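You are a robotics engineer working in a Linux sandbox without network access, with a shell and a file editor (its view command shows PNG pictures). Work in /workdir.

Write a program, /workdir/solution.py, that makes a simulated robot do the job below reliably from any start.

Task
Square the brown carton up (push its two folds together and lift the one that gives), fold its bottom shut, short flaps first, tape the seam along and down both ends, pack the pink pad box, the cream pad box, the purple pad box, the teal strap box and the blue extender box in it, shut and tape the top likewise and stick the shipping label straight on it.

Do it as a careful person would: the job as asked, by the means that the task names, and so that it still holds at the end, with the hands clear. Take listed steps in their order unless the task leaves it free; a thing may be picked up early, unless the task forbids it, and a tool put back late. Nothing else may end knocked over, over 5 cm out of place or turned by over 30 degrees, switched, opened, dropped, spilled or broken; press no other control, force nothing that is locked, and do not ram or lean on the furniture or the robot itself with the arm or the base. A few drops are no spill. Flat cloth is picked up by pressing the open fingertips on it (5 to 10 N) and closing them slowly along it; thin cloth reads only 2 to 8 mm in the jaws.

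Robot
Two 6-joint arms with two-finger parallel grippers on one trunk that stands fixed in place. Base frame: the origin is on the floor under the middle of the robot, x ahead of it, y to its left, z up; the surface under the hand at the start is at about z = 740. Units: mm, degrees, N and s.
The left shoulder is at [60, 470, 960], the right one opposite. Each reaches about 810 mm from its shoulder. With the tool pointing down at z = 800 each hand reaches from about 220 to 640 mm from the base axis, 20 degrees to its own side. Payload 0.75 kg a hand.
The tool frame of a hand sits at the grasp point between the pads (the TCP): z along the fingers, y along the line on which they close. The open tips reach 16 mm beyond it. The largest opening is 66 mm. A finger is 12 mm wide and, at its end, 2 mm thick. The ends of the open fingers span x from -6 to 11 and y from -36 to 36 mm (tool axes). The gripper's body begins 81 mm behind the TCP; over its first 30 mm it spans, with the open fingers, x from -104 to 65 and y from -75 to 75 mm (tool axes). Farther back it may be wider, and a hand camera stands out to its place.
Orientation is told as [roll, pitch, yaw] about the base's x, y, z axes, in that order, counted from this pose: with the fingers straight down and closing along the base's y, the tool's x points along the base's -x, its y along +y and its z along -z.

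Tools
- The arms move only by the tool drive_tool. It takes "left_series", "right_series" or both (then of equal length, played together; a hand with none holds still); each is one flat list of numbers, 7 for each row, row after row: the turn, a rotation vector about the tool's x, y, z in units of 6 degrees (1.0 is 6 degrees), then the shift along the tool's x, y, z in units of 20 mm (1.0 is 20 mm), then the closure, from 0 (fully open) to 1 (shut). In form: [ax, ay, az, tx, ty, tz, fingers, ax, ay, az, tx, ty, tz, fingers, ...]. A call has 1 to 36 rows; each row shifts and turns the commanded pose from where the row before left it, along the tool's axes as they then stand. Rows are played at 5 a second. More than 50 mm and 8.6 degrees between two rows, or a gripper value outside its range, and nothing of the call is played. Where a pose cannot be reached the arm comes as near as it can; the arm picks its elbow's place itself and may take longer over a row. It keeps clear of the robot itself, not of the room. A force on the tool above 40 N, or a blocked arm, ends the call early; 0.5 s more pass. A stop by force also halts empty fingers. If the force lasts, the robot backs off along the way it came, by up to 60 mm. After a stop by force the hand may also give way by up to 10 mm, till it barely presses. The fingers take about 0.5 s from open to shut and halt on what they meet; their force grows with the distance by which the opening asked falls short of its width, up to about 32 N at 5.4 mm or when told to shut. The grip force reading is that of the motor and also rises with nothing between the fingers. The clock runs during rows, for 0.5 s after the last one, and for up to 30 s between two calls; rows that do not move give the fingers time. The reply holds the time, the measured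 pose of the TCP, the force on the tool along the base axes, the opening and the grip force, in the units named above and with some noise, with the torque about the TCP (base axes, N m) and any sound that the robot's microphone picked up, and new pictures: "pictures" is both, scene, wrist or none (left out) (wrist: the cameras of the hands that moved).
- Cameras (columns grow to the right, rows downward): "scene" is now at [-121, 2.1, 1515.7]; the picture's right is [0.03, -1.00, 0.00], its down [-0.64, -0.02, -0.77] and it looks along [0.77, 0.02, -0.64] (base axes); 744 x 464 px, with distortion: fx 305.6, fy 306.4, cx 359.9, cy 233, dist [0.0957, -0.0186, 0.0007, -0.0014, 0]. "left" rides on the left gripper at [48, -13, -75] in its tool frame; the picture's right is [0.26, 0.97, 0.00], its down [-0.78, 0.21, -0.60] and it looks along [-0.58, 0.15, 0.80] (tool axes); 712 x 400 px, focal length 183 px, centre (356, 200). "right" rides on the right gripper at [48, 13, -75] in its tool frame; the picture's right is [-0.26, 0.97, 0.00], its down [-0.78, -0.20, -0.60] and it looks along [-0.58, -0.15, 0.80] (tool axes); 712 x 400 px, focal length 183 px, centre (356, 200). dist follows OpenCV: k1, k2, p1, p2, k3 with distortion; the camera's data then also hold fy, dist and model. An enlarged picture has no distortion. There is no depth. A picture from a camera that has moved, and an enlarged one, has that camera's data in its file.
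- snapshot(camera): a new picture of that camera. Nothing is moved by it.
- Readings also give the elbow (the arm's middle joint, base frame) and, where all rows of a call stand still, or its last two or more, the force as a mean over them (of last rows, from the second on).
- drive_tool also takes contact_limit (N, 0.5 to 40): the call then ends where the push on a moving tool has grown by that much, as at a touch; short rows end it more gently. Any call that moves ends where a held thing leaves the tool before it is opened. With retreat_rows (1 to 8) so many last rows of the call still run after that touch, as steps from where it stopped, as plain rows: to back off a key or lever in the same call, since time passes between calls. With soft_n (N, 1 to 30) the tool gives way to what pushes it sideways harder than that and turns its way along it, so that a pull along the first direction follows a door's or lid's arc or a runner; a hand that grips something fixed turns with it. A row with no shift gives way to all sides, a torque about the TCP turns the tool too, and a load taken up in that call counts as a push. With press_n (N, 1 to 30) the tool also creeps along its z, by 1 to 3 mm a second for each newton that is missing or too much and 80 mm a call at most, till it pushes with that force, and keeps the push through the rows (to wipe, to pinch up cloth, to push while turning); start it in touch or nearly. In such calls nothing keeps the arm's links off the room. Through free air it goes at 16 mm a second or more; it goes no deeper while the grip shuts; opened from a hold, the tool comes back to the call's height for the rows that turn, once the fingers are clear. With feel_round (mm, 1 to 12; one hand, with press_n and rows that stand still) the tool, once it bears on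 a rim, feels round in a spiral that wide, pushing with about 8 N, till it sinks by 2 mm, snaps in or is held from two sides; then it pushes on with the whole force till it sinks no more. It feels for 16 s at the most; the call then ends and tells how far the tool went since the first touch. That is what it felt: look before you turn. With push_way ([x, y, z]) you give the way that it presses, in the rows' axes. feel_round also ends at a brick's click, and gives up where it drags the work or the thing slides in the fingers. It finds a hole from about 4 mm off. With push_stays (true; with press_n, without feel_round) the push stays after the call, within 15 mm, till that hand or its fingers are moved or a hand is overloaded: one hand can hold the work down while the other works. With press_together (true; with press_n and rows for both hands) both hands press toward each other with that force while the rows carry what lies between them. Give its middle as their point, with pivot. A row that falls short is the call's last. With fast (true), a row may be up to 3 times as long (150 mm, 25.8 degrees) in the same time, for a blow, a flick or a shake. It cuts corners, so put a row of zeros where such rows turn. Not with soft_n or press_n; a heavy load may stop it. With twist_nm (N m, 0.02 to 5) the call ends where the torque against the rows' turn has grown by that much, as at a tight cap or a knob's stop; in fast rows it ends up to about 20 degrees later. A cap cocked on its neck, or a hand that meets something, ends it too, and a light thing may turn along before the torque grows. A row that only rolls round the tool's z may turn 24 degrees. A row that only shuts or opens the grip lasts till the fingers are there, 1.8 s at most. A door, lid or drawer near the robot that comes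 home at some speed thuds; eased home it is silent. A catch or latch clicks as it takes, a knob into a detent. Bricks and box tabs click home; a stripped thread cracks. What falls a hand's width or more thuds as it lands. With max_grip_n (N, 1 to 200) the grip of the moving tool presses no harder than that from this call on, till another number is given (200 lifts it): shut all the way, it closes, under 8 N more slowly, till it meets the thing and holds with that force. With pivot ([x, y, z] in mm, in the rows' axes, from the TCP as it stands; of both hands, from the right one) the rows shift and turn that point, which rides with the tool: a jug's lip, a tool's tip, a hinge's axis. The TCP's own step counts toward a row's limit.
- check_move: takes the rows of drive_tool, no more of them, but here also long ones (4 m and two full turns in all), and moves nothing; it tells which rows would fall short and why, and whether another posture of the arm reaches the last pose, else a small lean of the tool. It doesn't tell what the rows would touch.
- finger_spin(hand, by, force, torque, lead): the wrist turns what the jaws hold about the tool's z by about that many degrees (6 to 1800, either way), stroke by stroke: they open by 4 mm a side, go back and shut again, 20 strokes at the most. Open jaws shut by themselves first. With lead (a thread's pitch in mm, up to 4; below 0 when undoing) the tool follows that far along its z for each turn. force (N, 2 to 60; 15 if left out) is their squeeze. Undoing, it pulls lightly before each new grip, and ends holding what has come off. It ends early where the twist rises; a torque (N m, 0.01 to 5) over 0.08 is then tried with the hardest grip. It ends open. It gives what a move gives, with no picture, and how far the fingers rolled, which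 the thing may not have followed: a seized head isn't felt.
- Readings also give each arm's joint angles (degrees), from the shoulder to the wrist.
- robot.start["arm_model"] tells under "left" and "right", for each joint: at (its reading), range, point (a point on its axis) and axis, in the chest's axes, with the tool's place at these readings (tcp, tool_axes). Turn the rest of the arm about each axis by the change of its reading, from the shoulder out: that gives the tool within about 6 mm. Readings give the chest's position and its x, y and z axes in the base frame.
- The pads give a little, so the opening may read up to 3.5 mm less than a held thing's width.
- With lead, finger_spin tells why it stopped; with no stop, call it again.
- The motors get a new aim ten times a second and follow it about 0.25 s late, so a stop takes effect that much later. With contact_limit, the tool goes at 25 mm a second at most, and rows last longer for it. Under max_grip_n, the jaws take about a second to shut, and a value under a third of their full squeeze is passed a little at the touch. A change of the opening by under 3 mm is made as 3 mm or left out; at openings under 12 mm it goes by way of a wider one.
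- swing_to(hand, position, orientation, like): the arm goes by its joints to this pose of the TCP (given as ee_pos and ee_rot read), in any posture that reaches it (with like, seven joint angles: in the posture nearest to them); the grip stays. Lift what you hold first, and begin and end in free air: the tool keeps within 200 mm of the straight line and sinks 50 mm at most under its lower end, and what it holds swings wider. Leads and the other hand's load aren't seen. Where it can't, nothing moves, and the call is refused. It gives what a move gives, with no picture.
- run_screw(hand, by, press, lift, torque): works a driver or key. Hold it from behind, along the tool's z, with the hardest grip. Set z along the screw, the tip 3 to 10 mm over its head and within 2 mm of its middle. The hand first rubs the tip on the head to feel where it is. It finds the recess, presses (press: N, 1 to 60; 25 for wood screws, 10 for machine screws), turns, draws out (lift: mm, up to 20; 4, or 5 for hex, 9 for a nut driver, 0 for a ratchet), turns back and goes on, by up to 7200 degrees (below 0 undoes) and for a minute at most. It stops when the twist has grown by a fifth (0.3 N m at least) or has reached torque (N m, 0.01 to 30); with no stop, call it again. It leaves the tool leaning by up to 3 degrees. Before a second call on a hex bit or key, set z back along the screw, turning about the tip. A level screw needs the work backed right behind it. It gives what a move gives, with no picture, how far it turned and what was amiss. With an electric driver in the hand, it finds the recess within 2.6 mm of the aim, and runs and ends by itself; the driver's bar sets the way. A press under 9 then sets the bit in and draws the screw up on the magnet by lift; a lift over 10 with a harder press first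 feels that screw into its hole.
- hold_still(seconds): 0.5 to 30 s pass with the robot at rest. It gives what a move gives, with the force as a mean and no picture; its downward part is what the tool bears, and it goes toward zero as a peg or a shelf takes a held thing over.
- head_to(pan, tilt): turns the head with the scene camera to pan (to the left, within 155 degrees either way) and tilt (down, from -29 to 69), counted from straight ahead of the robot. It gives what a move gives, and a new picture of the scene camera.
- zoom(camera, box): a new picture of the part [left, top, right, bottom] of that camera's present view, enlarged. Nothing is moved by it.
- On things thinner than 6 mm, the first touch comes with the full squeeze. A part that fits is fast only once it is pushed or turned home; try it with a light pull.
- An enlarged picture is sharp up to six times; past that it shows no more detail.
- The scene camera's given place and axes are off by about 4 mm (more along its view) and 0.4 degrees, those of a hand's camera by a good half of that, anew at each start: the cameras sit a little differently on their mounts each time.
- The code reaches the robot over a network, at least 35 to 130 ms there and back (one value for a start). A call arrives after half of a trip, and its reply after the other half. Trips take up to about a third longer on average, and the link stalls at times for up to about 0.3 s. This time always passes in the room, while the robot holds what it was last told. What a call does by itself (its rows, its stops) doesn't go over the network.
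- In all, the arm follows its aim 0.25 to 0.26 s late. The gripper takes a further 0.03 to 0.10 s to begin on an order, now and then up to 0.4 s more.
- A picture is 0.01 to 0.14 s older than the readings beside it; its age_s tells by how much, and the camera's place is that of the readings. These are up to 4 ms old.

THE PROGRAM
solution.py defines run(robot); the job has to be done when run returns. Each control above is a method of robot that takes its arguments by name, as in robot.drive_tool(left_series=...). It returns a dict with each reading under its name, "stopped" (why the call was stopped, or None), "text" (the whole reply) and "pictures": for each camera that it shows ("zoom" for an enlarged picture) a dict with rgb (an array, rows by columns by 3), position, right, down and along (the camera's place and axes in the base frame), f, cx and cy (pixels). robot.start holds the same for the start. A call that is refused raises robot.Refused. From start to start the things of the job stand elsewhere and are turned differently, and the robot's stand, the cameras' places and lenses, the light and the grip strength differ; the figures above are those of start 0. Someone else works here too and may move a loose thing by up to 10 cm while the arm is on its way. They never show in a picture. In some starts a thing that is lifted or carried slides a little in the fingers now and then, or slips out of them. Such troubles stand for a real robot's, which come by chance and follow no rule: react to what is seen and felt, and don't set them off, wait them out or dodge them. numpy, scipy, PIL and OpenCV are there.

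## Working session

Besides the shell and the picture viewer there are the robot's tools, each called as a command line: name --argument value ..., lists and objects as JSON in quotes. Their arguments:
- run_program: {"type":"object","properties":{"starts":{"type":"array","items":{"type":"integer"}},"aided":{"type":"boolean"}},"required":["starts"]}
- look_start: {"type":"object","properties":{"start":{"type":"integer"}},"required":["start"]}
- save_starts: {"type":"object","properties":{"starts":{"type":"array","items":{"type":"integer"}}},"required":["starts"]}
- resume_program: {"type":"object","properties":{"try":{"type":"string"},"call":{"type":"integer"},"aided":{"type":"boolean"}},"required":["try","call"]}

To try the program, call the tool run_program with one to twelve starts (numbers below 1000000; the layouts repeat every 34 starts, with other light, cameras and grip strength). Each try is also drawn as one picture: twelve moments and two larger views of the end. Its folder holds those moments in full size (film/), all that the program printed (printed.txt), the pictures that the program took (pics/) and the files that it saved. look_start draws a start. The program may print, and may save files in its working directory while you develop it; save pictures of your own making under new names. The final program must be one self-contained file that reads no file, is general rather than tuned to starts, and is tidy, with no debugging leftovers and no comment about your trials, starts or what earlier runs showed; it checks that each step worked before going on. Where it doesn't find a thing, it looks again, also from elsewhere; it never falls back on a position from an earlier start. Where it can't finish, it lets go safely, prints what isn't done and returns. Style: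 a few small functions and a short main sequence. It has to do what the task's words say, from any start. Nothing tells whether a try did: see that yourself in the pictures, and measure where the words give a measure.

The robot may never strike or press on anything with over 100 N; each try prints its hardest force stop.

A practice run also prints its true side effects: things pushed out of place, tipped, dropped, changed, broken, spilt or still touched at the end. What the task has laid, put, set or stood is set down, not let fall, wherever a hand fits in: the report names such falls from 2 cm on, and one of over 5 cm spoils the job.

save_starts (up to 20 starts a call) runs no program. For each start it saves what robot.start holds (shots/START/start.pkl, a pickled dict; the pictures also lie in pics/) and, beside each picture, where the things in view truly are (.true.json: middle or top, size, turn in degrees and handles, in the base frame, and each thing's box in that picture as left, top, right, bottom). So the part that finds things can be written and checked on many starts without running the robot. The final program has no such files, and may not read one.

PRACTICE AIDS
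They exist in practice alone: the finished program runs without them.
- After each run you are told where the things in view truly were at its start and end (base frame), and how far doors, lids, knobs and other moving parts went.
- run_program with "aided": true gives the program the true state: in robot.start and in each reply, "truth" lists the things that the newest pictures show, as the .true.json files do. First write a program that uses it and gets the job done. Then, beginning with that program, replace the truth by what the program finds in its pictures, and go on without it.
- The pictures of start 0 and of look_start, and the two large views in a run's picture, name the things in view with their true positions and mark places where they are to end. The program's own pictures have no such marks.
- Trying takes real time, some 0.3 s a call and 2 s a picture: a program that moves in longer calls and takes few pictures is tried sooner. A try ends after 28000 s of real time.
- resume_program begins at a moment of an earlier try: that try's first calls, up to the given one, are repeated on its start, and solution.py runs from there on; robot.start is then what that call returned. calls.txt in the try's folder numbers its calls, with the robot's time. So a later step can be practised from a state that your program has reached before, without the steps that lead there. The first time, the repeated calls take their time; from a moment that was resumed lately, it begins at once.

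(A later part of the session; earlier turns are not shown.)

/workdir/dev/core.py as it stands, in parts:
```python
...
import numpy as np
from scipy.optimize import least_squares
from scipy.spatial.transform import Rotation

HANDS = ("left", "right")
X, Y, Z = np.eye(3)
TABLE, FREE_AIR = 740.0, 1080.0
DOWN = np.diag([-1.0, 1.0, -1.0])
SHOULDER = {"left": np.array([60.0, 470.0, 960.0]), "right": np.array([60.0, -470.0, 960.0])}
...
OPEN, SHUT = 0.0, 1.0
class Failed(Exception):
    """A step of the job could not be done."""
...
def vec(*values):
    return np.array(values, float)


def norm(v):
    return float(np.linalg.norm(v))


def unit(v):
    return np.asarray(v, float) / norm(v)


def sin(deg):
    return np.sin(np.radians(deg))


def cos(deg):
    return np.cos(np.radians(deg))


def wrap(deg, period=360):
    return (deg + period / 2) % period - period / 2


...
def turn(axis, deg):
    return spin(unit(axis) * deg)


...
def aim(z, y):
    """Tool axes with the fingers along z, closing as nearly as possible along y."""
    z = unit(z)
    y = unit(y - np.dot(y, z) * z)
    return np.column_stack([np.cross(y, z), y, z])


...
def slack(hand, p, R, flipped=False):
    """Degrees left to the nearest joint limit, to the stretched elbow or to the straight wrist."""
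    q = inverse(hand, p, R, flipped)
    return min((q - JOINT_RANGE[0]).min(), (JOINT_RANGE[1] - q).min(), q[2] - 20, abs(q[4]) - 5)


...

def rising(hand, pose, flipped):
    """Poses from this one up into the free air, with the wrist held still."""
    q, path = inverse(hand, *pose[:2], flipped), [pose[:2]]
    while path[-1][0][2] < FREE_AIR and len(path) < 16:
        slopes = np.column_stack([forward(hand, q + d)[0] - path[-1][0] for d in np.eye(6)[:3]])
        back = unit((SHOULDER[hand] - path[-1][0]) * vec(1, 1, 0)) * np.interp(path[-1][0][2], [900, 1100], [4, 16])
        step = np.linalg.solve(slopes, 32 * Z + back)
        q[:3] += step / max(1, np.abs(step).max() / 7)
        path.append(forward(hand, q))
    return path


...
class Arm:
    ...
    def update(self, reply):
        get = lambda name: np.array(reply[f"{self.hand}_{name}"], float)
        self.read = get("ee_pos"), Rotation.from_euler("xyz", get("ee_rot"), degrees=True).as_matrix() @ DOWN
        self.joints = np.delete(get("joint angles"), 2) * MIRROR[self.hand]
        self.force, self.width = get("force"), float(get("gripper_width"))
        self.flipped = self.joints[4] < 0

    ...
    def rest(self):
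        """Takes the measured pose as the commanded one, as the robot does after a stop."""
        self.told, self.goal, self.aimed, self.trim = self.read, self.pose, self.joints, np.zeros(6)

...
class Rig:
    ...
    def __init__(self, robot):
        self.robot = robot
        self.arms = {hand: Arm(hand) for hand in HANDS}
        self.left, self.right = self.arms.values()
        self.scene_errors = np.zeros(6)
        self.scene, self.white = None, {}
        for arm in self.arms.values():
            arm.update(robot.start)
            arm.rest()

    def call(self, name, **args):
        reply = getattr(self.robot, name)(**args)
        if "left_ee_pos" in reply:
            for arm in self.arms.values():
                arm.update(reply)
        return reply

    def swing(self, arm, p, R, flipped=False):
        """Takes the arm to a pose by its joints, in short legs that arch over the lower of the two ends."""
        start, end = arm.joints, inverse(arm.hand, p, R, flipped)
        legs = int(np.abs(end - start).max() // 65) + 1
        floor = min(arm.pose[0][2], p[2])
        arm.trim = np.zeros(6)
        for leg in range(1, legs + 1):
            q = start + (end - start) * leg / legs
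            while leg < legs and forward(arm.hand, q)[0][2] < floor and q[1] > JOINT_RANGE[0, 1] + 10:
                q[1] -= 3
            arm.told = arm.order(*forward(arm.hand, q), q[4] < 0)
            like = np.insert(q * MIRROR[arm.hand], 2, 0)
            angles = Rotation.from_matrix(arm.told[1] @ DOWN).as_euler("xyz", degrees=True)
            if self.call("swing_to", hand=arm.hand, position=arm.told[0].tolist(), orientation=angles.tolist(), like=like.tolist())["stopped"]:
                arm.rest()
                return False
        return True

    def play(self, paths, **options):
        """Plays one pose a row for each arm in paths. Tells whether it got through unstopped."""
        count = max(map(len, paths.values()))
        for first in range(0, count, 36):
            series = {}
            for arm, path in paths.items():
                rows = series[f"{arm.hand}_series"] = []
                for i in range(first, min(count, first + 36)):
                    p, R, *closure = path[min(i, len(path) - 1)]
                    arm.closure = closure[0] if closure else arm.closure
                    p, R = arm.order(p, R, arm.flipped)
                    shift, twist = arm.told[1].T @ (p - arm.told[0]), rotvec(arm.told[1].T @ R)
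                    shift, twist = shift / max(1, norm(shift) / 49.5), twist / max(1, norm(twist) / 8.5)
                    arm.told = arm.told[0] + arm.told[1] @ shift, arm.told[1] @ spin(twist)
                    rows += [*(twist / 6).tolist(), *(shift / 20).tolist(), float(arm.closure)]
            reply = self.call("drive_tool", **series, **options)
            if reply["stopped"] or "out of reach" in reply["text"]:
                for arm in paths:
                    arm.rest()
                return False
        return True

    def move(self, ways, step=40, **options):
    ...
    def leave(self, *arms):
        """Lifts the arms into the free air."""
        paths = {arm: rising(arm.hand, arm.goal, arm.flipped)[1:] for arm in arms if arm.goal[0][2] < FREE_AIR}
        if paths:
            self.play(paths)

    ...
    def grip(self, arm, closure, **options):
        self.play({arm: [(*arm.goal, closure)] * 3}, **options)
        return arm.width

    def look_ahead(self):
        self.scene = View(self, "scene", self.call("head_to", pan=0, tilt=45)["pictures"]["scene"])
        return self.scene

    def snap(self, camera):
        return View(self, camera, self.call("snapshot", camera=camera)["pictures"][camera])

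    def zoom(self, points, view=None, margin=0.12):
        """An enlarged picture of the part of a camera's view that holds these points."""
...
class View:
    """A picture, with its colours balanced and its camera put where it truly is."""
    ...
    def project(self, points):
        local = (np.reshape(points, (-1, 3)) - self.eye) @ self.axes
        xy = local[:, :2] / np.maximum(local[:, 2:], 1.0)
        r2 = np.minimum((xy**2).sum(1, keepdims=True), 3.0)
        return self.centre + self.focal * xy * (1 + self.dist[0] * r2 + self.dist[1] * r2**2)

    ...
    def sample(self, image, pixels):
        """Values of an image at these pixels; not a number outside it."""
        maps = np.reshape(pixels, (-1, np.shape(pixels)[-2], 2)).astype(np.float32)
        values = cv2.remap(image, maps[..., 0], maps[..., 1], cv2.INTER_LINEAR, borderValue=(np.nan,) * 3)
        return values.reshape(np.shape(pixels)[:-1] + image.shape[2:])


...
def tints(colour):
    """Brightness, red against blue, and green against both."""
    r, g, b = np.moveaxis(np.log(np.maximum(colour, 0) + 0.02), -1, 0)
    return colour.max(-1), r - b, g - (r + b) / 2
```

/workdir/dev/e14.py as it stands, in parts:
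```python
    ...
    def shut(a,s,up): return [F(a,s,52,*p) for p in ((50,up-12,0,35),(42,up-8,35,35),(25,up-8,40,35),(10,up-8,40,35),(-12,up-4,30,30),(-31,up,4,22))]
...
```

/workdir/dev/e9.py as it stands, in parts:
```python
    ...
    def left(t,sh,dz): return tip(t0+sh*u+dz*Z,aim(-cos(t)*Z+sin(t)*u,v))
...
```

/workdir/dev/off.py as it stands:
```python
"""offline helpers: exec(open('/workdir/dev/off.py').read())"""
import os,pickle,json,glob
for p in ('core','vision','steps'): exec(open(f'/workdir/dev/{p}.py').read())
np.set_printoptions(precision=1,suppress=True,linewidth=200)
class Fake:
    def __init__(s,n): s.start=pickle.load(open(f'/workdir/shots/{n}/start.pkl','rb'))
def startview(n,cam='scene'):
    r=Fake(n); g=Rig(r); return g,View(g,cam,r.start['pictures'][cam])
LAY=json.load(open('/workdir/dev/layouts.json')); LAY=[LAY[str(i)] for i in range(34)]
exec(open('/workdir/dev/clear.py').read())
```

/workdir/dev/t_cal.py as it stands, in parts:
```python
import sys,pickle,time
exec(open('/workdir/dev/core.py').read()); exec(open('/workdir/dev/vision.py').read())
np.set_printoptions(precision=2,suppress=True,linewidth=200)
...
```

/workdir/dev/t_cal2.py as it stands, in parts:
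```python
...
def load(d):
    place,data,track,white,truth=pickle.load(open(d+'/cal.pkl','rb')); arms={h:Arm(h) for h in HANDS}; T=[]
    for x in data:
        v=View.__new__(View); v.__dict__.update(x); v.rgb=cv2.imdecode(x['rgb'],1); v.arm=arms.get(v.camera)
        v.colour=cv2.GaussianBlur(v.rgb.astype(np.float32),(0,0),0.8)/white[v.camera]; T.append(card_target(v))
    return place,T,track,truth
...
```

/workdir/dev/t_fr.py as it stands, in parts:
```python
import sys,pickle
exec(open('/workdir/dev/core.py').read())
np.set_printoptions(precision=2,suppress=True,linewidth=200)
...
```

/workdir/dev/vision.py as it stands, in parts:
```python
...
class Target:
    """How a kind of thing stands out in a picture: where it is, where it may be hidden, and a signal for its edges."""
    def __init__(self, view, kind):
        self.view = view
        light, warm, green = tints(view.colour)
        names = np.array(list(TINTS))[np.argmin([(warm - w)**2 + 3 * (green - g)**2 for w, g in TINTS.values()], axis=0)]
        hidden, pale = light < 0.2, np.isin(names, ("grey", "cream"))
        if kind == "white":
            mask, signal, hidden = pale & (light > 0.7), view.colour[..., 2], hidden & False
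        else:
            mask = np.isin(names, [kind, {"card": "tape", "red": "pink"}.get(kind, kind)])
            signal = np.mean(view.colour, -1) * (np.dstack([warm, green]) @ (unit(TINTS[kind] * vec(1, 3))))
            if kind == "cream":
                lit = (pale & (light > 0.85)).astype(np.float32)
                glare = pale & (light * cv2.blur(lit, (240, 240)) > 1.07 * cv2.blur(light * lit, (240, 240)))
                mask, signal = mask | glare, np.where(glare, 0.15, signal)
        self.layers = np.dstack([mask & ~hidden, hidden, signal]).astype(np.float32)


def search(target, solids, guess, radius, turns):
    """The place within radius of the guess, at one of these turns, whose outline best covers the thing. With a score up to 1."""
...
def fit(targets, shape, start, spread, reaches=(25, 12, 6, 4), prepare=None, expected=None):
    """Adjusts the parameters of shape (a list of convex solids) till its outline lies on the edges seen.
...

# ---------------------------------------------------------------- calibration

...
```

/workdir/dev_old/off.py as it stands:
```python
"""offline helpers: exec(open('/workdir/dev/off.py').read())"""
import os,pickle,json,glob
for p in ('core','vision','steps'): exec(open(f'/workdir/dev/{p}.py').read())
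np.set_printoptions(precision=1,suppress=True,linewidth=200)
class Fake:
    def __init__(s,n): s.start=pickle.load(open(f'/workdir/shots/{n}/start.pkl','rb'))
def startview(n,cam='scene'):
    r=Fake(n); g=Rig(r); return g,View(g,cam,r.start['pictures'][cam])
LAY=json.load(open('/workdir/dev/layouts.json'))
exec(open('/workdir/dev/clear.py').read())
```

```bash
cd /workdir
python3 - <<'EOF'
s=open('/workdir/dev/vision.py').read()
a=s.index('# ---------------------------------------------------------------- calibration')
s=s[:a]+'''# ---------------------------------------------------------------- the things

LONG, WIDE, DEEP, FLAP = 123.5, 88.5, 50.5, 86.5  # the carton's outer half sizes, and a flap's length
GOODS = {"pink": (105, 52, 38), "cream": (105, 52, 38), "purple": (105, 52, 38), "teal": (75, 45, 32), "blue": (75, 45, 32)}
BOARD, LABEL = (350, 170, 8), (114, 76, 1)
GUN_LEVEL, LABEL_LEVEL = 29.0, 74.0  # above the table


def moved(solids, p, R=np.eye(3)):
    return [solid @ R.T + p for solid in solids]


def placed(solids, x, y, yaw, z=TABLE):
    return moved(solids, vec(x, y, z), turn(Z, yaw))


def frame(place, z=TABLE):
    return vec(*place[:2], z), turn(Z, place[2])


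def block(xs, ys, zs):
    return np.array([(x, y, z) for x in xs for y in ys for z in zs], float)


def cuboid(length, width, height, foot=0.0):
    return [block((-length / 2, length / 2), (-width / 2, width / 2), (foot, foot + height))]


def gun_parts():
    """The tape gun's red core and handle, from the middle of its roll, with x along the handle to the nose."""
    core = np.array([(36 * cos(a), 36 * sin(a), 26) for a in range(0, 360, 15)])
    return [core, np.vstack([block((-187, -59), (-37, -17), (-15, 13)), block((-189, -57), (-34.5, -19.5), (-17, 15))])]


def flat_carton():
    """The upper faces of the flat carton. x runs from fold to fold, the raised one ahead."""
    def sheet(x0, x1, half, z0, z1):
        return np.array([(x, y, z) for x, z in ((x0, z0), (x1, z1)) for y in (-half, half)], float)
    return [sheet(-206, -35, 47, 7.5, 13.5), sheet(-202.5, -38, 133.5, 7.5, 13.5), sheet(-35, 206, 51, 13.5, 13.5),
            sheet(-32, 202.5, 137, 13.5, 13.5), sheet(-202.5, 32, 137, 3.5, 3.5), sheet(38, 202.5, 133.5, 3.5, 9.5)]


def carton(near=0.0, far=0.0, under=0.0, over=0.0, lying=False):
    """The squared carton on the table, from below the middle of its walls, with flaps that stand out by so much."""
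    half_width, half_height = (DEEP, WIDE) if lying else (WIDE, DEEP)
    return [block((-LONG, LONG), (-half_width - near, half_width + far), (0, under + 2 * half_height + over))]


SHAPES = {  # how each thing is seen
    "flat carton": ("card", flat_carton()),
    "lying carton": ("card", carton(near=FLAP, far=FLAP, lying=True)),
    "carton with its bottom open": ("card", carton(under=FLAP, over=FLAP)),
    "carton with its bottom shut": ("card", carton(under=FLAP, over=1)),
    "lying taped carton": ("card", carton(near=FLAP, lying=True)),
    "carton with its top open": ("card", carton(over=FLAP)),
    "shut carton": ("card", carton(over=1)),
    "tape gun": ("red", moved(gun_parts(), GUN_LEVEL * Z)),
    "goods board": ("board", cuboid(*BOARD)),
    "label": ("white", cuboid(*LABEL, LABEL_LEVEL)),
    **{name: (name, cuboid(*size, 4)) for name, size in GOODS.items()}}


def locate(view, name, guess, radius, turns=40, solids=None):
    """The place (x, y, heading) of a thing within radius of a guess in one picture, or None."""
    target, solids = Target(view, SHAPES[name][0]), solids or SHAPES[name][1]
    place, score = search(target, solids, guess, radius, np.arange(-turns, turns + 1, 8))
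    place, score = search(target, solids, place, 25, np.arange(-6, 7, 2))
    scale = view.focal[0] / norm(view.eye - frame(place)[0])
    place, (match,) = fit([target], lambda v: placed(solids, *v), place, [8, 8, 5], np.ceil(scale * vec(10, 5, 2) + 2))
    note(f"  locate {name} {view.camera} {place} score {score:.2f} match {match:.2f}")
    return place if score > 0.3 and match > 0.55 else None


def find(rig, name, guess=None, radius=110, turns=40, free=HANDS):
    """Finds a thing with the scene camera; failing that, with the free hands parked, then with their cameras."""
    guess = np.array(rig.places[name] if guess is None else guess, float)
    corners = np.vstack(placed(SHAPES[name][1], *guess))
    around = np.vstack([corners + radius * way for way in (X, -X, Y, -Y)])

    def views():
        yield rig.zoom(around, margin=0)
        park(rig, *free)
        yield rig.zoom(around, margin=0)
        for hand in free:
            rig.swing(rig.arms[hand], *next(survey_poses(rig.arms[hand], frame(guess, corners[:, 2].max())[0])))
            yield rig.snap(hand)
            park(rig, hand)

    for view in views():
        place = locate(view, name, guess, radius, turns)
        if place is not None:
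            rig.places[name] = place
            return place
    raise Failed(f"the {name} was not found")


def apart(a, b):
    """How far the ends of a thing have moved between two places."""
    return norm((a - b)[:2]) + 1.5 * abs(wrap(a[2] - b[2]))


# ---------------------------------------------------------------- calibration

def park(rig, *hands):
    rig.leave(*(rig.arms[hand] for hand in hands))
    for hand in hands:
        side = np.sign(SHOULDER[hand][1])
        rig.swing(rig.arms[hand], vec(220, 400 * side, 1100), turn(Z, -20 * side) @ DOWN)


def survey_poses(arm, middle):
    """Four unlike postures from which a hand's camera sees a place."""
    out = (middle - SHOULDER[arm.hand]) * vec(1, 1, 0)
    ahead, side = unit(out), np.cross(Z, unit(out))
    for back, aside, height, twist in ((30, 0, 270, 0), (50, 120, 240, 50), (140, 0, 340, 0), (50, -110, 240, -50)):
        p = middle - (back + 0.85 * max(0, norm(out) - 560)) * ahead + aside * side + height * Z
        yield p, aim(middle - p, side) @ turn(Z, twist) @ turn(Y, 10)


def calibrate(rig):
    """Finds the joints' zero errors and the cameras' mounting errors from many views of the flat carton."""
    park(rig, *HANDS)
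    rig.look_ahead()
    place = find(rig, "flat carton", (440, -150, -90), 230)
    targets = [Target(rig.zoom(np.vstack(placed(flat_carton(), *place))), "card")]
    for arm in rig.arms.values():
        for pose in survey_poses(arm, frame(place)[0]):
            rig.swing(arm, *pose)
            targets.append(Target(rig.snap(arm.hand), "card"))
        park(rig, arm.hand)
    if apart(place, find(rig, "flat carton")) > 8:
        raise Failed("the flat carton has been moved")
    parts = {"scene": slice(3, 9), "left": slice(9, 24), "right": slice(24, 39)}

    def prepare(values):
        for t in targets:
            t.view.place(values[parts[t.view.camera]])

    arm_spread = [2, 0.5, 0.5, 3, 2, 3, 2.5, 2.5, 1.5, 0.25, 0.25, 0.25, 2, 2, 2]
    values, match = fit(targets, lambda v: placed(flat_carton(), *v[:3]), [*place] + [0] * 36,
                        [20, 20, 3, 0.4, 0.4, 0.4, 4, 4, 6] + 2 * arm_spread, (45, 30, 20, 12, 6, 4, 3), prepare)
    note(f"  calibrate {np.round(match, 2).tolist()} {values}")
    if np.mean(match) < 0.6:
        raise Failed("the cameras' pictures do not agree")
    rig.scene_errors, rig.left.errors, rig.right.errors = (values[part] for part in parts.values())
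    for arm in rig.arms.values():
        arm.goal = arm.pose


def survey(rig):
    """Finds all the things of the job."""
    x, y, _ = find(rig, "flat carton")
    board = find(rig, "goods board", (x, y + 360, 0), 170)
    for name in GOODS:
        find(rig, name, board, 190, 88)
    find(rig, "tape gun", (x + 40, y - 300, 0), 190, 48)
    find(rig, "label", (x + 220, y - 130, 0), 160, 48)
'''
s=s.replace('''        hidden, pale = light < 0.2, np.isin(names, ("grey", "cream"))
''','''        pale = np.isin(names, ("grey", "cream"))
        hidden = (light < 0.2) | np.isin(names, list(GOODS) if kind == "board" else [])
''')
open('/workdir/dev/vision.py','w').write(s)

s=open('/workdir/dev/core.py').read()
s=s.replace("TABLE, FREE_AIR = 740.0, 1080.0","TABLE, FREE_AIR = 740.0, 1090.0")
s=s.replace("from scipy.optimize import least_squares\n","")
s=s.replace('''        self.scene, self.white = None, {}
''','''        self.scene, self.white, self.places = None, {}, {}
''')
s=s.replace('''        reply = getattr(self.robot, name)(**args)
        if "left_ee_pos" in reply:
            for arm in self.arms.values():
                arm.update(reply)
        return reply
''','''        try:
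            reply = getattr(self.robot, name)(**args)
        except self.robot.Refused as refusal:
            raise Failed(str(refusal)) from None
        if "left_ee_pos" in reply:
            for arm in self.arms.values():
                arm.update(reply)
        return reply

    def drive(self, arms, name, **args):
        """Makes a call that moves these arms, and fails if they did not get through it."""
        try:
            reply = self.call(name, **args)
            if reply["stopped"] or "out of reach" in reply["text"]:
                raise Failed(f"a move was cut short: {reply['stopped'] or 'out of reach'}")
        except Failed:
            for arm in arms:
                arm.rest()
            raise
        return reply["text"]
''')
s=s.replace('''            if self.call("swing_to", hand=arm.hand, position=arm.told[0].tolist(), orientation=angles.tolist(), like=like.tolist())["stopped"]:
                arm.rest()
                return False
        return True
''','''            self.drive([arm], "swing_to", hand=arm.hand, position=arm.told[0].tolist(), orientation=angles.tolist(), like=like.tolist())
''')
s=s.replace('''Tells whether it got through unstopped."""
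        count = max(map(len, paths.values()))
''','''Returns what the robot told."""
        count, text = max(map(len, paths.values())), ""
''')
s=s.replace('''            reply = self.call("drive_tool", **series, **options)
            if reply["stopped"] or "out of reach" in reply["text"]:
                for arm in paths:
                    arm.rest()
                return False
        return True
''','''            text += self.drive(paths, "drive_tool", **series, **options)
        return text
''')
s=s.replace('''    def look_ahead(self):
        self.scene = View(self, "scene", self.call("head_to", pan=0, tilt=45)["pictures"]["scene"])
        return self.scene
''','''    def look_ahead(self):
        self.scene = View(self, "scene", self.call("head_to", pan=0, tilt=45)["pictures"]["scene"])
''')
s=s.replace('''def rising(''','''def comfort(hand, poses):
    """The least slack over some poses, in the posture that suits them best."""
    return max(min(slack(hand, *pose[:2], flipped) for pose in poses) for flipped in (False, True))


def rising(''')
open('/workdir/dev/core.py','w').write(s)
EOF
cat > dev/plan.py <<'EOF'


# ---------------------------------------------------------------- poses of the hands

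HAND = np.vstack([block((-6, 8), (-36, 36), (16,)), block((-15, 15), (-44, 44), (-20,)), block((-30, 30), (-58, 58), (-55,)),
                  block((-35, 35), (-75, -38, 0, 38, 75), (-81, -105)), block((65,), (-27, 0, 27), (-63, -92)),
                  block((-104,), (-23, 23), (-100, -138)), block((-35, 35), (-35, 35), (-150, -200))])  # its corners, fingers open
ROLLER = vec(104, -60, 0)  # the tape gun's roller, from the middle of the roll
GUN_GRIP = vec(-80, -27, -2), aim(vec(sin(25), 0, -cos(25)), Y)  # the hand, from there


def tip(p, R, *closure):
    """The pose that puts the fingertips at p."""
    return (p - 16 * R[:, 2], R, *closure)


def opening(mm):
    return 1 - mm / 66


def raised(pose, by):
    return (pose[0] + by * Z, *pose[1:])


def at_fold(hand, flat, along, up, tilt):
    """Fingertips beside the flat carton's fold, leaning away from it by tilt. The left ones are open, the right ones shut."""
    (middle, R), side = frame(flat), 1 if hand == "left" else -1
    axes = R @ aim(vec(side * sin(tilt), 0, -cos(tilt)), side * Y)
    return tip(middle + R @ vec(along, 0 if side > 0 else -15, up), axes, OPEN if side > 0 else SHUT)


def clasp(hand, middle, R, swing, gap):
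    """Open fingertips on this hand's end wall. R's x runs to the right end; swing leans the hand from straight down toward R's y."""
    inward = R[:, 0] * (1 if hand == "left" else -1)
    along = R @ vec(0, sin(swing), -cos(swing))
    z, x = sin(83) * inward + cos(83) * along, sin(83) * along - cos(83) * inward
    return tip(middle - (LONG + 2 + gap) * inward, aim(z, np.cross(z, x)), OPEN)


def own_end(hand, R):
    """The carton's axes as this hand sees them, with x running inward from its end."""
    return R if hand == "left" else R @ turn(Z, 180)


def short_flap(hand, rim, R, angle):
    """Shut fingertips that have pushed this hand's short flap in by that angle."""
    R, lean = own_end(hand, R), np.interp(angle, [0, 90, 130], [45, 40, 30])
    touch = vec(3.5 - LONG, 0, -4) + turn(Y, angle) @ vec(-6, 0, 55)
    return tip(rim + R @ touch, R @ aim(vec(sin(lean), 0, -cos(lean)), Y), SHUT)


def long_flap(hand, rim, R, angle, inset, height, *closure):
    """Fingertips on both faces of a long flap (the left hand's is the near one) that is turned in by angle."""
    R, flap = own_end(hand, R), turn(X, -angle)
    p = vec(inset - LONG, 3.5 - WIDE, 0) + flap @ vec(0, -1.75, height)
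    return tip(rim + R @ p, R @ flap @ aim(vec(1, 0, -1), Y), *closure)


def far_flap(rim, R, angle, press=0.0):
    """The right hand's shut fingertips on the middle of the far flap, which they have pushed in by angle."""
    touch = vec(0, WIDE - 3.5, -press) + turn(X, angle) @ vec(0, 8, 58)
    return tip(rim + R @ touch, R @ aim(vec(-sin(40), 0, -cos(40)), -Y), SHUT)


def near_flap(rim, R, angle, press=0.0, inset=55.0):
    """The left hand's open fingers, nearly level. One has pushed the near flap in by angle; at 90 they span the seam."""
    touch = vec(inset - LONG, 36.5 - WIDE, 8 - press) + turn(X, -angle) @ vec(0, -3.5, 52)
    return tip(rim + R @ touch, R @ turn(Z, 15) @ aim(vec(cos(24), 0, -sin(24)), Y), OPEN)


def beyond_seam(rim, R, press):
    """The left hand's fingertips on the far flap, clear of the tape gun's way."""
    return tip(rim + R @ vec(-78, 64, 8 - press), R @ turn(Z, -35) @ aim(vec(cos(24), 0, -sin(24)), Y), opening(24))


def on_gun(place, grip=GUN_GRIP):
    """The hand on the handle of the tape gun that lies at this place."""
    middle, R = frame(place, TABLE + GUN_LEVEL)
    return middle + R @ grip[0], R @ grip[1]


def gun_on(rim, R, along, height, lean, grip=GUN_GRIP):
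    """The hand's pose when the gun's roller is at this place over the seam and its handle leans to the left by lean."""
    axes = R @ turn(Y, -lean) @ np.column_stack([-Z, X, -Y])
    return rim + R @ vec(along, 0, height) + axes @ (grip[0] - ROLLER), axes @ grip[1]


# ---------------------------------------------------------------- choosing places

BULK = {"goods board": cuboid(*BOARD), "label": [block((-57, 80), (-70, 70), (0, 75))],
        "tape gun": [block((-54, 54), (-22, 22), (0, 58)), block((-38, 38), (-38, 38), (0, 58)), block((-22, 22), (-54, 54), (0, 58)),
                     block((-190, -40), (-38, -16), (0, 46)), block((40, 117), (-73, -25), (0, 58))],
        **{name: cuboid(*size, 8) for name, size in GOODS.items()}}


def room(points, bulks):
    """The least distance from some points to some blocks, each given with its place."""
    least = np.inf
    for solids, place in bulks:
        origin, R = frame(place)
        local = (points - origin) @ R
        for solid in solids:
            outside = np.maximum(solid.min(0) - local, local - solid.max(0))
            least = min(least, (np.linalg.norm(np.maximum(outside, 0), axis=1) + np.minimum(outside.max(1), 0)).min())
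    return least


def in_the_way(rig, *but):
    return [(BULK[name], place) for name, place in rig.places.items() if name in BULK and name not in but]


def corners_of(*poses, fingers=66):
    hand = HAND - (HAND[:, 2:] > -60) * np.sign(HAND) * vec(0, 33 - fingers / 2, 0)
    return np.vstack([hand @ pose[1].T + pose[0] for pose in poses])


def footprint(place, half_length, half_width):
    xs, ys = np.linspace(-half_length, half_length, 13), np.linspace(-half_width, half_width, 9)
    return placed([np.vstack([block(xs, ys[[0, -1]], (4,)), block(xs[[0, -1]], ys, (4,))])], *place)[0]


def best(candidates, margins, enough=np.inf):
    """The candidate whose least margin is the greatest, or the first one with enough of it."""
    found = -np.inf, None
    for candidate in candidates:
        least = np.inf
        for margin in margins(candidate):
            least = min(least, margin)
            if least <= found[0]:
                break
        else:
            found = least, candidate
            if least >= enough:
                break
    note(f"  best {found}")
    return found[1]


def squaring_place(rig, flat):
    """The nearest place from which both hands get at the flat carton's folds."""
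    def margins(place):
        lefts, right = [at_fold("left", place, -214, 2, 22), at_fold("left", place, -119, 12, 50)], at_fold("right", place, 216, 5, 8)
        yield comfort("left", lefts) / 2
        yield room(corners_of(*lefts), in_the_way(rig)) + 3
        yield room(corners_of(right, fingers=0), in_the_way(rig))
        yield room(footprint(place, 206, 137), in_the_way(rig)) + 3

    shifts = sorted(block(range(-40, 41, 10), range(-100, 1, 20), (0,)), key=norm)
    return best([flat + turn(Z, flat[2]) @ shift for shift in shifts], margins, 8)


def closing_margins(rig, place, height):
    """How well both hands can fold and tape the flaps of a carton of this height, and fetch the gun past it."""
    rim, R = frame(place, TABLE + height)
    yield room(footprint(place, LONG, WIDE), in_the_way(rig)) / 2
    yield comfort("right", [gun_on(rim, R, *at) for at in ((-LONG - 18, 12, 42), (LONG + 30, -42, 20))])
    yield comfort("left", [beyond_seam(rim, R, 0)])
    yield room(corners_of(on_gun(rig.places["tape gun"]), fingers=45), [(cuboid(2 * LONG, 2 * WIDE, height), place)]) / 2
    for hand in HANDS:
        last = [near_flap(rim, R, 0), near_flap(rim, R, 90)] if hand == "left" else [far_flap(rim, R, 25)]
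        yield comfort(hand, last + [short_flap(hand, rim, R, 105), long_flap(hand, rim, R, 0, 40, 100), long_flap(hand, rim, R, 50, 40, 0)])


def work_places():
    return block(range(340, 441, 20), range(-80, -341, -20), range(-60, -96, -5))


def bottom_up_place(rig):
    def margins(place):
        yield from closing_margins(rig, place, 2 * DEEP + FLAP)
        middle, R = frame(place, TABLE + DEEP + FLAP)
        for hand in HANDS:
            yield comfort(hand, [clasp(hand, middle + 33 * R[:, 1], R, 0, 0), clasp(hand, middle - 40 * R[:, 1], R, 90, 20)])

    return best(work_places(), margins)
EOF
sed -i "s/for p in ('core','vision','steps')/for p in ('core','vision','plan')/; s/^class Fake:/note=print\nclass Fake:/" dev/off.py
cat > /tmp/a.py <<'EOF'
exec(open('/workdir/dev/off.py').read())
import time
L2=json.load(open('/workdir/dev/lay2.json'))
note=lambda *a:None
for n in range(34):
    g,v=startview(n); l=LAY[n]; T={k.split()[0]:t for k,t in l['T'].items()}
    off=np.array(L2[n]['flat'])-locate(v,'flat carton',np.array(L2[n]['flat']),30)
    b=locate(v,'goods board',np.array(L2[n]['board']),100); 
    if b is None: print(n,'no board'); b=np.array(L2[n]['board'])-off
    L2[n]['places']={'flat carton':L2[n]['flat'],'tape gun':L2[n]['gun'],'goods board':(b+off).tolist(),**{k:[*T[k]['centre'][:2],T[k]['yaw']] for k in GOODS}}
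    if 'shipping' in T: L2[n]['places']['label']=[*T['shipping']['centre'][:2],T['shipping']['yaw']+90]
    if 'goods' in T: print(n,(b+off)-[*T['goods']['centre'][:2],T['goods']['yaw']+90],end='; ')
json.dump(L2,open('/workdir/dev/lay2.json','w'))
EOF
python3 /tmp/a.py
cat >> dev/off.py <<'EOF'
class FakeRig:
    def __init__(s,n): s.places={k:np.array(v,float) for k,v in json.load(open('/workdir/dev/lay2.json'))[n]['places'].items()}
EOF
cat > /tmp/b.py <<'EOF'
exec(open('/workdir/dev/off.py').read())
import time
from multiprocessing import Pool
def one(n):
    global note
    out=[]; note=lambda s: out.append(s.split('(')[2].split(')')[0][:5] if 'float' in s else s)
    g=FakeRig(n); f=g.places['flat carton']; t0=time.time(); p=squaring_place(g,f); w=bottom_up_place(g)
    return f"{n} sq {turn(Z,f[2]).T@(p-f)} {out[0]} | up {w} {out[1]} {np.array(list(closing_margins(g,w,187.5))).round()} {time.time()-t0:.1f}"
with Pool(8) as P: print('\n'.join(P.map(one,range(34))))
EOF
nproc; OMP_NUM_THREADS=1 python3 /tmp/b.py
```

```text
0 [ 4.   3.3 -0.4]; 1 [ 4.7  0.4 -0.2]; 2 [1.3 1.3 0.5]; 3 [ 4.7  4.2 -0.2]; 4 [   3.8    1.  -179.4]; 5 [   4.6    2.3 -179.9]; 6 [ 4.2  3.6 -0.7]; 7 [ 3.4  1.3 -0.1]; 8 [ 6.1 -0.6 -0. ]; 9 [4.3 2.4 0.2]; 10 [2.5 0.3 0. ]; 11 [3.3 2.3 0.5]; 12 [ 4.   5.5 -0. ]; 13 [ 5.4  2.7 -0.3]; 14 [4.3 3.1 0.2]; 15 [   6.4   -3.2 -180.5]; 16 [   2.     4.2 -180. ]; 17 [2.4 3.3 0.1]; 19 [  -0.6    4.7 -180. ]; 20 [ 5.6  1.2 -0.5]; 21 [   2.7    2.3 -180. ]; 22 [3.7 1.1 0.4]; 24 [   4.4    5.4 -180.3]; 25 [2.8 2.7 0.1]; 27 [ 4.7 -0.4  0.6]; 28 [ 7.1 -2.6 -0.2]; 29 [1.2 3.3 0.3]; 30 [ 0.3 -0.7 -0.1]; 31 [4.3 1.8 0.2]; 33 [   4.3   -0.1 -180.5]; 2
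0 sq [-20. -40.   0.] 8.176 | up [ 340. -120.  -65.] 14.50 [68. 25. 40. 54. 19. 15.] 2.2
1 sq [0. 0. 0.] 12.72 | up [ 340. -120.  -65.] 14.50 [44. 25. 40. 24. 19. 15.] 1.8
2 sq [-30. -60.   0.] 8.117 | up [ 340. -140.  -70.] 13.73 [ 18.  23.  34. 133.  14.  18.] 3.3
3 sq [-10. -40.   0.] 8.581 | up [ 340. -120.  -65.] 14.50 [ 35.  25.  40. 105.  19.  15.] 3.7
4 sq [-20. -60.   0.] 8.451 | up [ 340. -120.  -65.] 14.50 [37. 25. 40. 87. 19. 15.] 2.8
5 sq [10. -0.  0.] 7.898 | up [ 340. -120.  -65.] 14.50 [ 26.  25.  40. 111.  19.  15.] 3.2
6 sq [0. 0. 0.] 8.737 | up [ 340. -120.  -65.] 14.50 [63. 25. 40. 75. 19. 15.] 3.2
7 sq [-30. -20.   0.] 8.243 | up [ 340. -160.  -70.] 12.90 [16. 30. 32. 92. 13. 17.] 3.9
8 sq [  0. -60.   0.] 8.617 | up [ 340. -120.  -65.] 14.50 [63. 25. 40. 57. 19. 15.] 2.4
9 sq [0. 0. 0.] 9.888 | up [ 340. -120.  -65.] 14.50 [79. 25. 40. 79. 19. 15.] 3.1
10 sq [ -40. -100.    0.] 8.108 | up [ 340. -140.  -70.] 13.73 [ 19.  23.  34. 122.  14.  18.] 3.6
11 sq [  0. -40.   0.] 11.45 | up [ 340. -120.  -65.] 14.50 [73. 25. 40. 94. 19. 15.] 2.5
12 sq [0. 0. 0.] 10.26 | up [ 340. -120.  -65.] 14.50 [21. 25. 40. 88. 19. 15.] 3.7
13 sq [-30. -20.   0.] 8.181 | up [ 340. -120.  -65.] 14.50 [60. 25. 40. 60. 19. 15.] 2.8
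14 sq [0. 0. 0.] 8.405 | up [ 340. -120.  -65.] 14.50 [55. 25. 40. 60. 19. 15.] 3.2
15 sq [ -40. -100.    0.] 5.227 | up [ 340. -160.  -70.] 12.90 [ 18.  30.  32. 123.  13.  17.] 2.8
16 sq [ 30. -20.   0.] 7.265 | up [ 340. -120.  -65.] 14.50 [26. 25. 40. 33. 19. 15.] 2.2
17 sq [-30.   0.   0.] 9.348 | up [ 340. -120.  -65.] 14.50 [53. 25. 40. 52. 19. 15.] 2.2
18 sq [ 30. -40.   0.] 9.197 | up [ 340. -120.  -65.] 14.50 [53. 25. 40. 92. 19. 15.] 3.3
19 sq [ 20. -40.   0.] 8.954 | up [ 340. -120.  -65.] 14.50 [75. 25. 40. 78. 19. 15.] 2.3
20 sq [  0. -40.   0.] 9.289 | up [ 340. -120.  -65.] 14.50 [38. 25. 40. 89. 19. 15.] 3.1
21 sq [-20. -60.   0.] 6.182 | up [ 340. -200.  -70.] 11.76 [20. 23. 26. 93. 12. 14.] 2.2
22 sq [ -0. -20.   0.] 8.697 | up [ 340. -120.  -65.] 14.50 [58. 25. 40. 59. 19. 15.] 2.3
23 sq [  20. -100.    0.] 8.837 | up [ 340. -120.  -65.] 14.50 [45. 25. 40. 61. 19. 15.] 2.6
24 sq [0. 0. 0.] 12.64 | up [ 340. -120.  -65.] 14.50 [46. 25. 40. 34. 19. 15.] 1.8
25 sq [  0. -60.   0.] 8.022 | up [ 340. -120.  -65.] 14.50 [47. 25. 40. 42. 19. 15.] 2.2
26 sq [-30. -40.   0.] 8.119 | up [ 340. -120.  -65.] 14.50 [ 35.  25.  40. 111.  19.  15.] 3.0
27 sq [   0. -100.    0.] 6.640 | up [ 340. -140.  -70.] 13.73 [ 14.  23.  34. 127.  14.  18.] 1.9
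28 sq [0. 0. 0.] 12.86 | up [ 340. -120.  -65.] 14.50 [35. 25. 40. 23. 19. 15.] 1.7
29 sq [-30. -20.   0.] 8.405 | up [ 340. -120.  -65.] 14.50 [49. 25. 40. 78. 19. 15.] 2.4
30 sq [-20.   0.   0.] 8.442 | up [ 340. -120.  -65.] 14.50 [59. 25. 40. 81. 19. 15.] 2.6
31 sq [-10. -20.   0.] 11.37 | up [ 340. -120.  -65.] 14.50 [53. 25. 40. 25. 19. 15.] 1.6
32 sq [   0. -100.    0.] 4.459 | up [ 340. -140.  -70.] 13.73 [ 20.  23.  34. 114.  14.  18.] 2.7
33 sq [  10. -100.    0.] 8.106 | up [ 340. -160.  -70.] 12.90 [14. 30. 32. 87. 13. 17.] 0.6
```

```bash
cd /workdir && python3 - <<'EOF'
s=open('/workdir/dev/vision.py').read()
s=s.replace('''def apart(a, b):''','''def table_edge(view):
    """A place on the table's near edge, heading across it."""
    points = block(range(130, 380, 4), range(-450, 300, 10), (TABLE,))
    bright = np.nan_to_num(np.sign(view.sample(tints(view.colour)[0], view.project(points)[None])[0] - 0.62))
    lines = block(range(150, 340, 5), (0,), range(-24, 25))
    return max(lines, key=lambda line: bright @ np.sign((points - frame(line)[0]) @ frame(line)[1][:, 0]))


def apart(a, b):''')
s=s.replace('''    x, y, _ = find(rig, "flat carton")
''','''    rig.places["table edge"] = table_edge(rig.snap("scene"))
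    x, y, _ = find(rig, "flat carton")
''')
open('/workdir/dev/vision.py','w').write(s)
EOF
cat > /tmp/a.py <<'EOF'
exec(open('/workdir/dev/off.py').read())
L2=json.load(open('/workdir/dev/lay2.json')); tiles=[]
for n in range(34):
    g,v=startview(n); e=table_edge(v); L2[n]['places']['table edge']=e.tolist(); o,R=frame(e)
    print(n,e[[0,2]],round((frame(L2[n]['flat'])[0]-o)@R[:,0]),round(L2[n]['flat'][2]+90-e[2]),round((vec(340,-120,740)-o)@R[:,0]),end=' || ' if n%3<2 else '\n')
    im=v.rgb[:,:,::-1].copy()
    for q in v.project(o+np.outer(np.arange(-500,500,20),R[:,1])): cv2.circle(im,tuple(int(x) for x in q),2,(0,0,255),-1)
    tiles.append(cv2.resize(im[200:],(280,100)))
json.dump(L2,open('/workdir/dev/lay2.json','w'))
tiles+= [tiles[0]*0]*(36-len(tiles)); cv2.imwrite('/workdir/view/a.png',np.vstack([np.hstack(tiles[i:i+6]) for i in range(0,36,6)]))
EOF
python3 /tmp/a.py
```

```text
0 [230.   0.] 160 -21 110 || 1 [225.   0.] 185 3 115 || 2 [220.   1.] 160 -11 118
3 [285.   0.] 199 7 55 || 4 [230.   0.] 230 11 110 || 5 [235.   0.] 211 12 105
6 [235.   0.] 185 -1 105 || 7 [230.   0.] 201 9 110 || 8 [270.   0.] 184 -19 70
9 [290.   0.] 160 -4 50 || 10 [290.   0.] 180 0 50 || 11 [280.   1.] 208 3 58
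12 [235.   0.] 187 8 105 || 13 [230.   0.] 212 -3 110 || 14 [230.   0.] 186 13 110
15 [235.  -1.] 219 -4 107 || 16 [220.   0.] 160 9 120 || 17 [230.   0.] 194 12 110
18 [235.   0.] 143 -13 105 || 19 [280.   0.] 210 0 60 || 20 [230.   0.] 269 13 110
21 [230.   0.] 218 9 110 || 22 [230.   0.] 245 14 110 || 23 [285.   0.] 157 -20 55
24 [230.   0.] 175 3 110 || 25 [230.   0.] 188 9 110 || 26 [235.  -1.] 202 6 107
27 [280.   0.] 175 -11 60 || 28 [225.   0.] 195 0 115 || 29 [230.   0.] 248 4 110
30 [225.   0.] 177 -4 115 || 31 [235.   0.] 199 7 105 || 32 [240.   0.] 158 -24 100
33 [285.   0.] 185 0 55 || 
```

View /workdir/view/a.png

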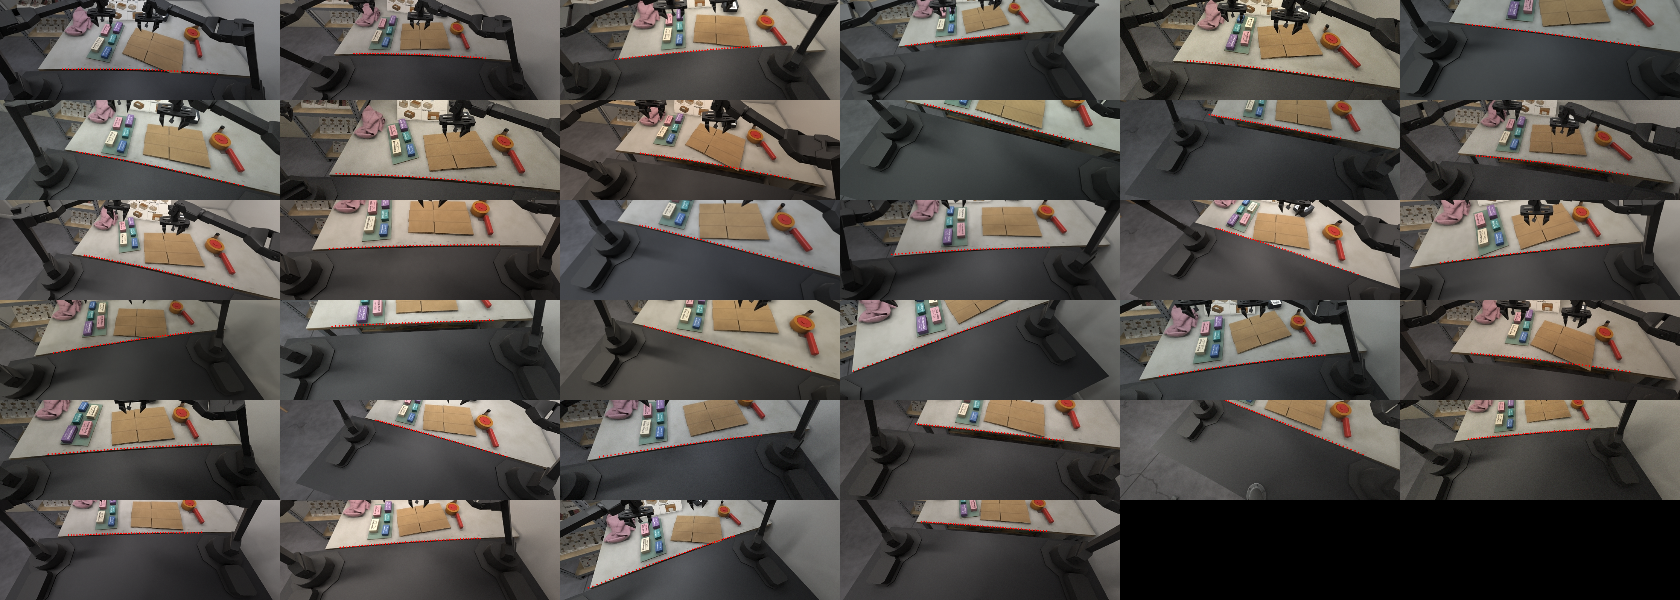

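```bash
cd /workdir
python3 - <<'EOF'
import re,json
s=open('/workdir/dev/vision.py').read()
a=s.index('def table_edge'); b=s.index('def apart')
s=s[:a]+'''def table_edge(view):
    """The x at which the bright table begins."""
    xs = np.arange(130, 380, 4)
    light = view.sample(tints(view.colour)[0], view.project(block(xs, range(-450, 300, 10), (TABLE,))).reshape(len(xs), -1, 2))
    return xs[np.cumsum(np.nansum(np.sign(light - 0.62), axis=1)).argmin()] + 2.0


'''+s[b:]
s=s.replace('rig.places["table edge"] = table_edge','rig.edge = table_edge')
open('/workdir/dev/vision.py','w').write(s)
s=open('/workdir/dev/core.py').read()
s=s.replace("self.scene, self.white, self.places = None, {}, {}","self.scene, self.white, self.places, self.edge = None, {}, {}, None")
open('/workdir/dev/core.py','w').write(s)
s=open('/workdir/dev/plan.py').read()
a=s.index('def at_fold'); b=s.index('def clasp')
s=s[:a]+'''def at_fold(hand, flat, along, up, tilt):
    """Shut fingertips beside the flat carton's fold, leaning away from it by tilt, the left ones also toward their shoulder."""
    (middle, R), side = frame(flat), 1 if hand == "left" else -1
    skew = np.clip(-70 - flat[2], 0, 25) if hand == "left" else 0
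    return tip(middle + R @ vec(along, -10, up), R @ turn(Z, skew) @ aim(vec(side * sin(tilt), 0, -cos(tilt)), side * Y), SHUT)


'''+s[b:]
s=s.replace('''        yield comfort("left", lefts) / 2
        yield room(corners_of(*lefts), in_the_way(rig)) + 3
''','''        yield comfort("left", lefts) * 0.7
        yield footprint(place, 140, DEEP)[:, 0].min() - rig.edge + 8
        yield room(corners_of(*lefts, fingers=0), in_the_way(rig)) + 3
''')
s=s.replace('''    yield room(footprint(place, LONG, WIDE), in_the_way(rig)) / 2
''','''    yield (footprint(place, LONG, WIDE)[:, 0].min() - rig.edge + 40) / 2
    yield room(footprint(place, LONG, WIDE), in_the_way(rig)) / 2
''')
open('/workdir/dev/plan.py','w').write(s)
L2=json.load(open('/workdir/dev/lay2.json'))
for l in L2: l['edge']=l['places'].pop('table edge')[0]
json.dump(L2,open('/workdir/dev/lay2.json','w'))
EOF
sed -i "s/    def __init__(s,n): s.places=/    def __init__(s,n): s.edge=json.load(open('\/workdir\/dev\/lay2.json'))[n]['edge']; s.places=/" dev/off.py; sed -i 's/Pool(8)/Pool(2)/' /tmp/b.py; OMP_NUM_THREADS=1 python3 /tmp/b.py | cut -c1-100
```

```text
0 sq [0. 0. 0.] 14.12 | up [ 340. -140.  -70.] 12.29 [12. 67. 23. 34. 47. 14. 18.] 1.0
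1 sq [0. 0. 0.] 10.84 | up [ 340. -140.  -70.] 13.73 [15. 33. 23. 34. 17. 14. 18.] 0.8
2 sq [-30.   0.   0.] 8.187 | up [ 340. -140.  -70.] 13.73 [ 17.  18.  23.  34. 133.  14.  18.] 0.9
3 sq [-40. -20.   0.] 9.455 | up [ 400. -140.  -70.] 7.838 [15. 47. 20. 25. 91.  8. 11.] 0.7
4 sq [-20. -40.   0.] 9.101 | up [ 340. -140.  -70.] 12.29 [12. 49. 23. 34. 81. 14. 18.] 0.7
5 sq [-10. -60.   0.] 8.354 | up [ 360. -120.  -65.] 11.82 [ 16.  26.  24.  38. 107.  17.  12.] 0.9
6 sq [0. 0. 0.] 8.707 | up [ 360. -120.  -65.] 11.82 [16. 53. 24. 38. 74. 17. 12.] 0.8
7 sq [-30.   0.   0.] 4.735 | up [ 340. -160.  -70.] 12.29 [12. 16. 30. 32. 92. 13. 17.] 0.9
8 sq [0. 0. 0.] 13.72 | up [ 380. -140.  -70.] 9.776 [12. 44. 21. 28. 44. 10. 13.] 0.8
9 sq [0. 0. 0.] 13.89 | up [ 400. -140.  -70.] 7.838 [12. 51. 20. 25. 62.  8. 11.] 0.8
10 sq [-40.   0.   0.] 7.967 | up [ 400. -140.  -70.] 7.838 [ 12.  19.  20.  25. 116.   8.  11.] 0.7
11 sq [  0. -40.   0.] 13.88 | up [ 400. -140.  -70.] 7.838 [17. 44. 20. 25. 77.  8. 11.] 0.6
12 sq [-10. -40.   0.] 8.650 | up [ 360. -120.  -65.] 11.82 [16. 25. 24. 38. 88. 17. 12.] 0.7
13 sq [-10.   0.   0.] 8.423 | up [ 340. -140.  -70.] 12.29 [12. 72. 23. 34. 53. 14. 18.] 0.7
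14 sq [0. 0. 0.] 8.931 | up [ 340. -140.  -70.] 12.29 [12. 44. 23. 34. 53. 14. 18.] 0.6
15 sq [-40. -20.   0.] 5.594 | up [ 360. -160.  -70.] 10.82 [ 20.  17.  26.  29. 122.  11.  15.] 1.0
16 sq [ 30. -20.   0.] 5.502 | up [ 340. -120.  -65.] 13.79 [14. 26. 25. 40. 33. 19. 15.] 0.7
17 sq [-30.   0.   0.] 10.02 | up [ 340. -140.  -70.] 12.29 [12. 52. 23. 34. 43. 14. 18.] 0.9
18 sq [20. -0.  0.] 8.486 | up [ 360. -120.  -65.] 11.82 [16. 53. 24. 38. 90. 17. 12.] 1.0
19 sq [0. 0. 0.] 8.012 | up [ 400. -140.  -70.] 7.838 [17. 58. 20. 25. 63.  8. 11.] 0.8
20 sq [  0. -40.   0.] 8.633 | up [ 340. -140.  -70.] 12.29 [12. 51. 23. 34. 82. 14. 18.] 0.8
21 sq [ 10. -60.   0.] 1.657 | up [ 340. -200.  -70.] 11.76 [12. 20. 23. 26. 93. 12. 14.] 0.7
22 sq [ -0. -20.   0.] 9.420 | up [ 340. -140.  -70.] 12.29 [12. 66. 23. 34. 52. 14. 18.] 0.6
23 sq [  0. -20.   0.] 12.52 | up [ 400. -140.  -70.] 7.838 [15. 55. 20. 25. 46.  8. 11.] 0.6
24 sq [0. 0. 0.] 8.271 | up [ 340. -140.  -70.] 12.29 [12. 37. 23. 34. 25. 14. 18.] 0.5
25 sq [-30. -40.   0.] 7.079 | up [ 340. -140.  -70.] 12.29 [12. 39. 23. 34. 35. 14. 18.] 0.9
26 sq [-40.  -0.   0.] 5.349 | up [ 360. -120.  -65.] 11.82 [ 16.  35.  24.  38. 109.  17.  12.] 1.1
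27 sq [  0. -20.   0.] 8.099 | up [ 400. -140.  -70.] 7.838 [ 17.  12.  20.  25. 119.   8.  11.] 0.9
28 sq [0. 0. 0.] 12.32 | up [ 340. -140.  -70.] 13.73 [15. 25. 23. 34. 16. 14. 18.] 0.7
29 sq [-10. -20.   0.] 8.451 | up [ 340. -140.  -70.] 12.29 [12. 61. 23. 34. 71. 14. 18.] 1.0
30 sq [-20.   0.   0.] 8.513 | up [ 340. -140.  -70.] 13.73 [15. 71. 23. 34. 74. 14. 18.] 0.7
31 sq [-10. -20.   0.] 10.79 | up [ 360. -120.  -65.] 11.82 [16. 48. 24. 38. 21. 17. 12.] 0.6
32 sq [-10. -40.   0.] 8.366 | up [ 360. -140.  -70.] 11.74 [ 17.  20.  22.  31. 113.  12.  16.] 0.8
33 sq [10. -0.  0.] 7.898 | up [ 400. -140.  -70.] 7.838 [15. 10. 20. 25. 90.  8. 11.] 0.6
```

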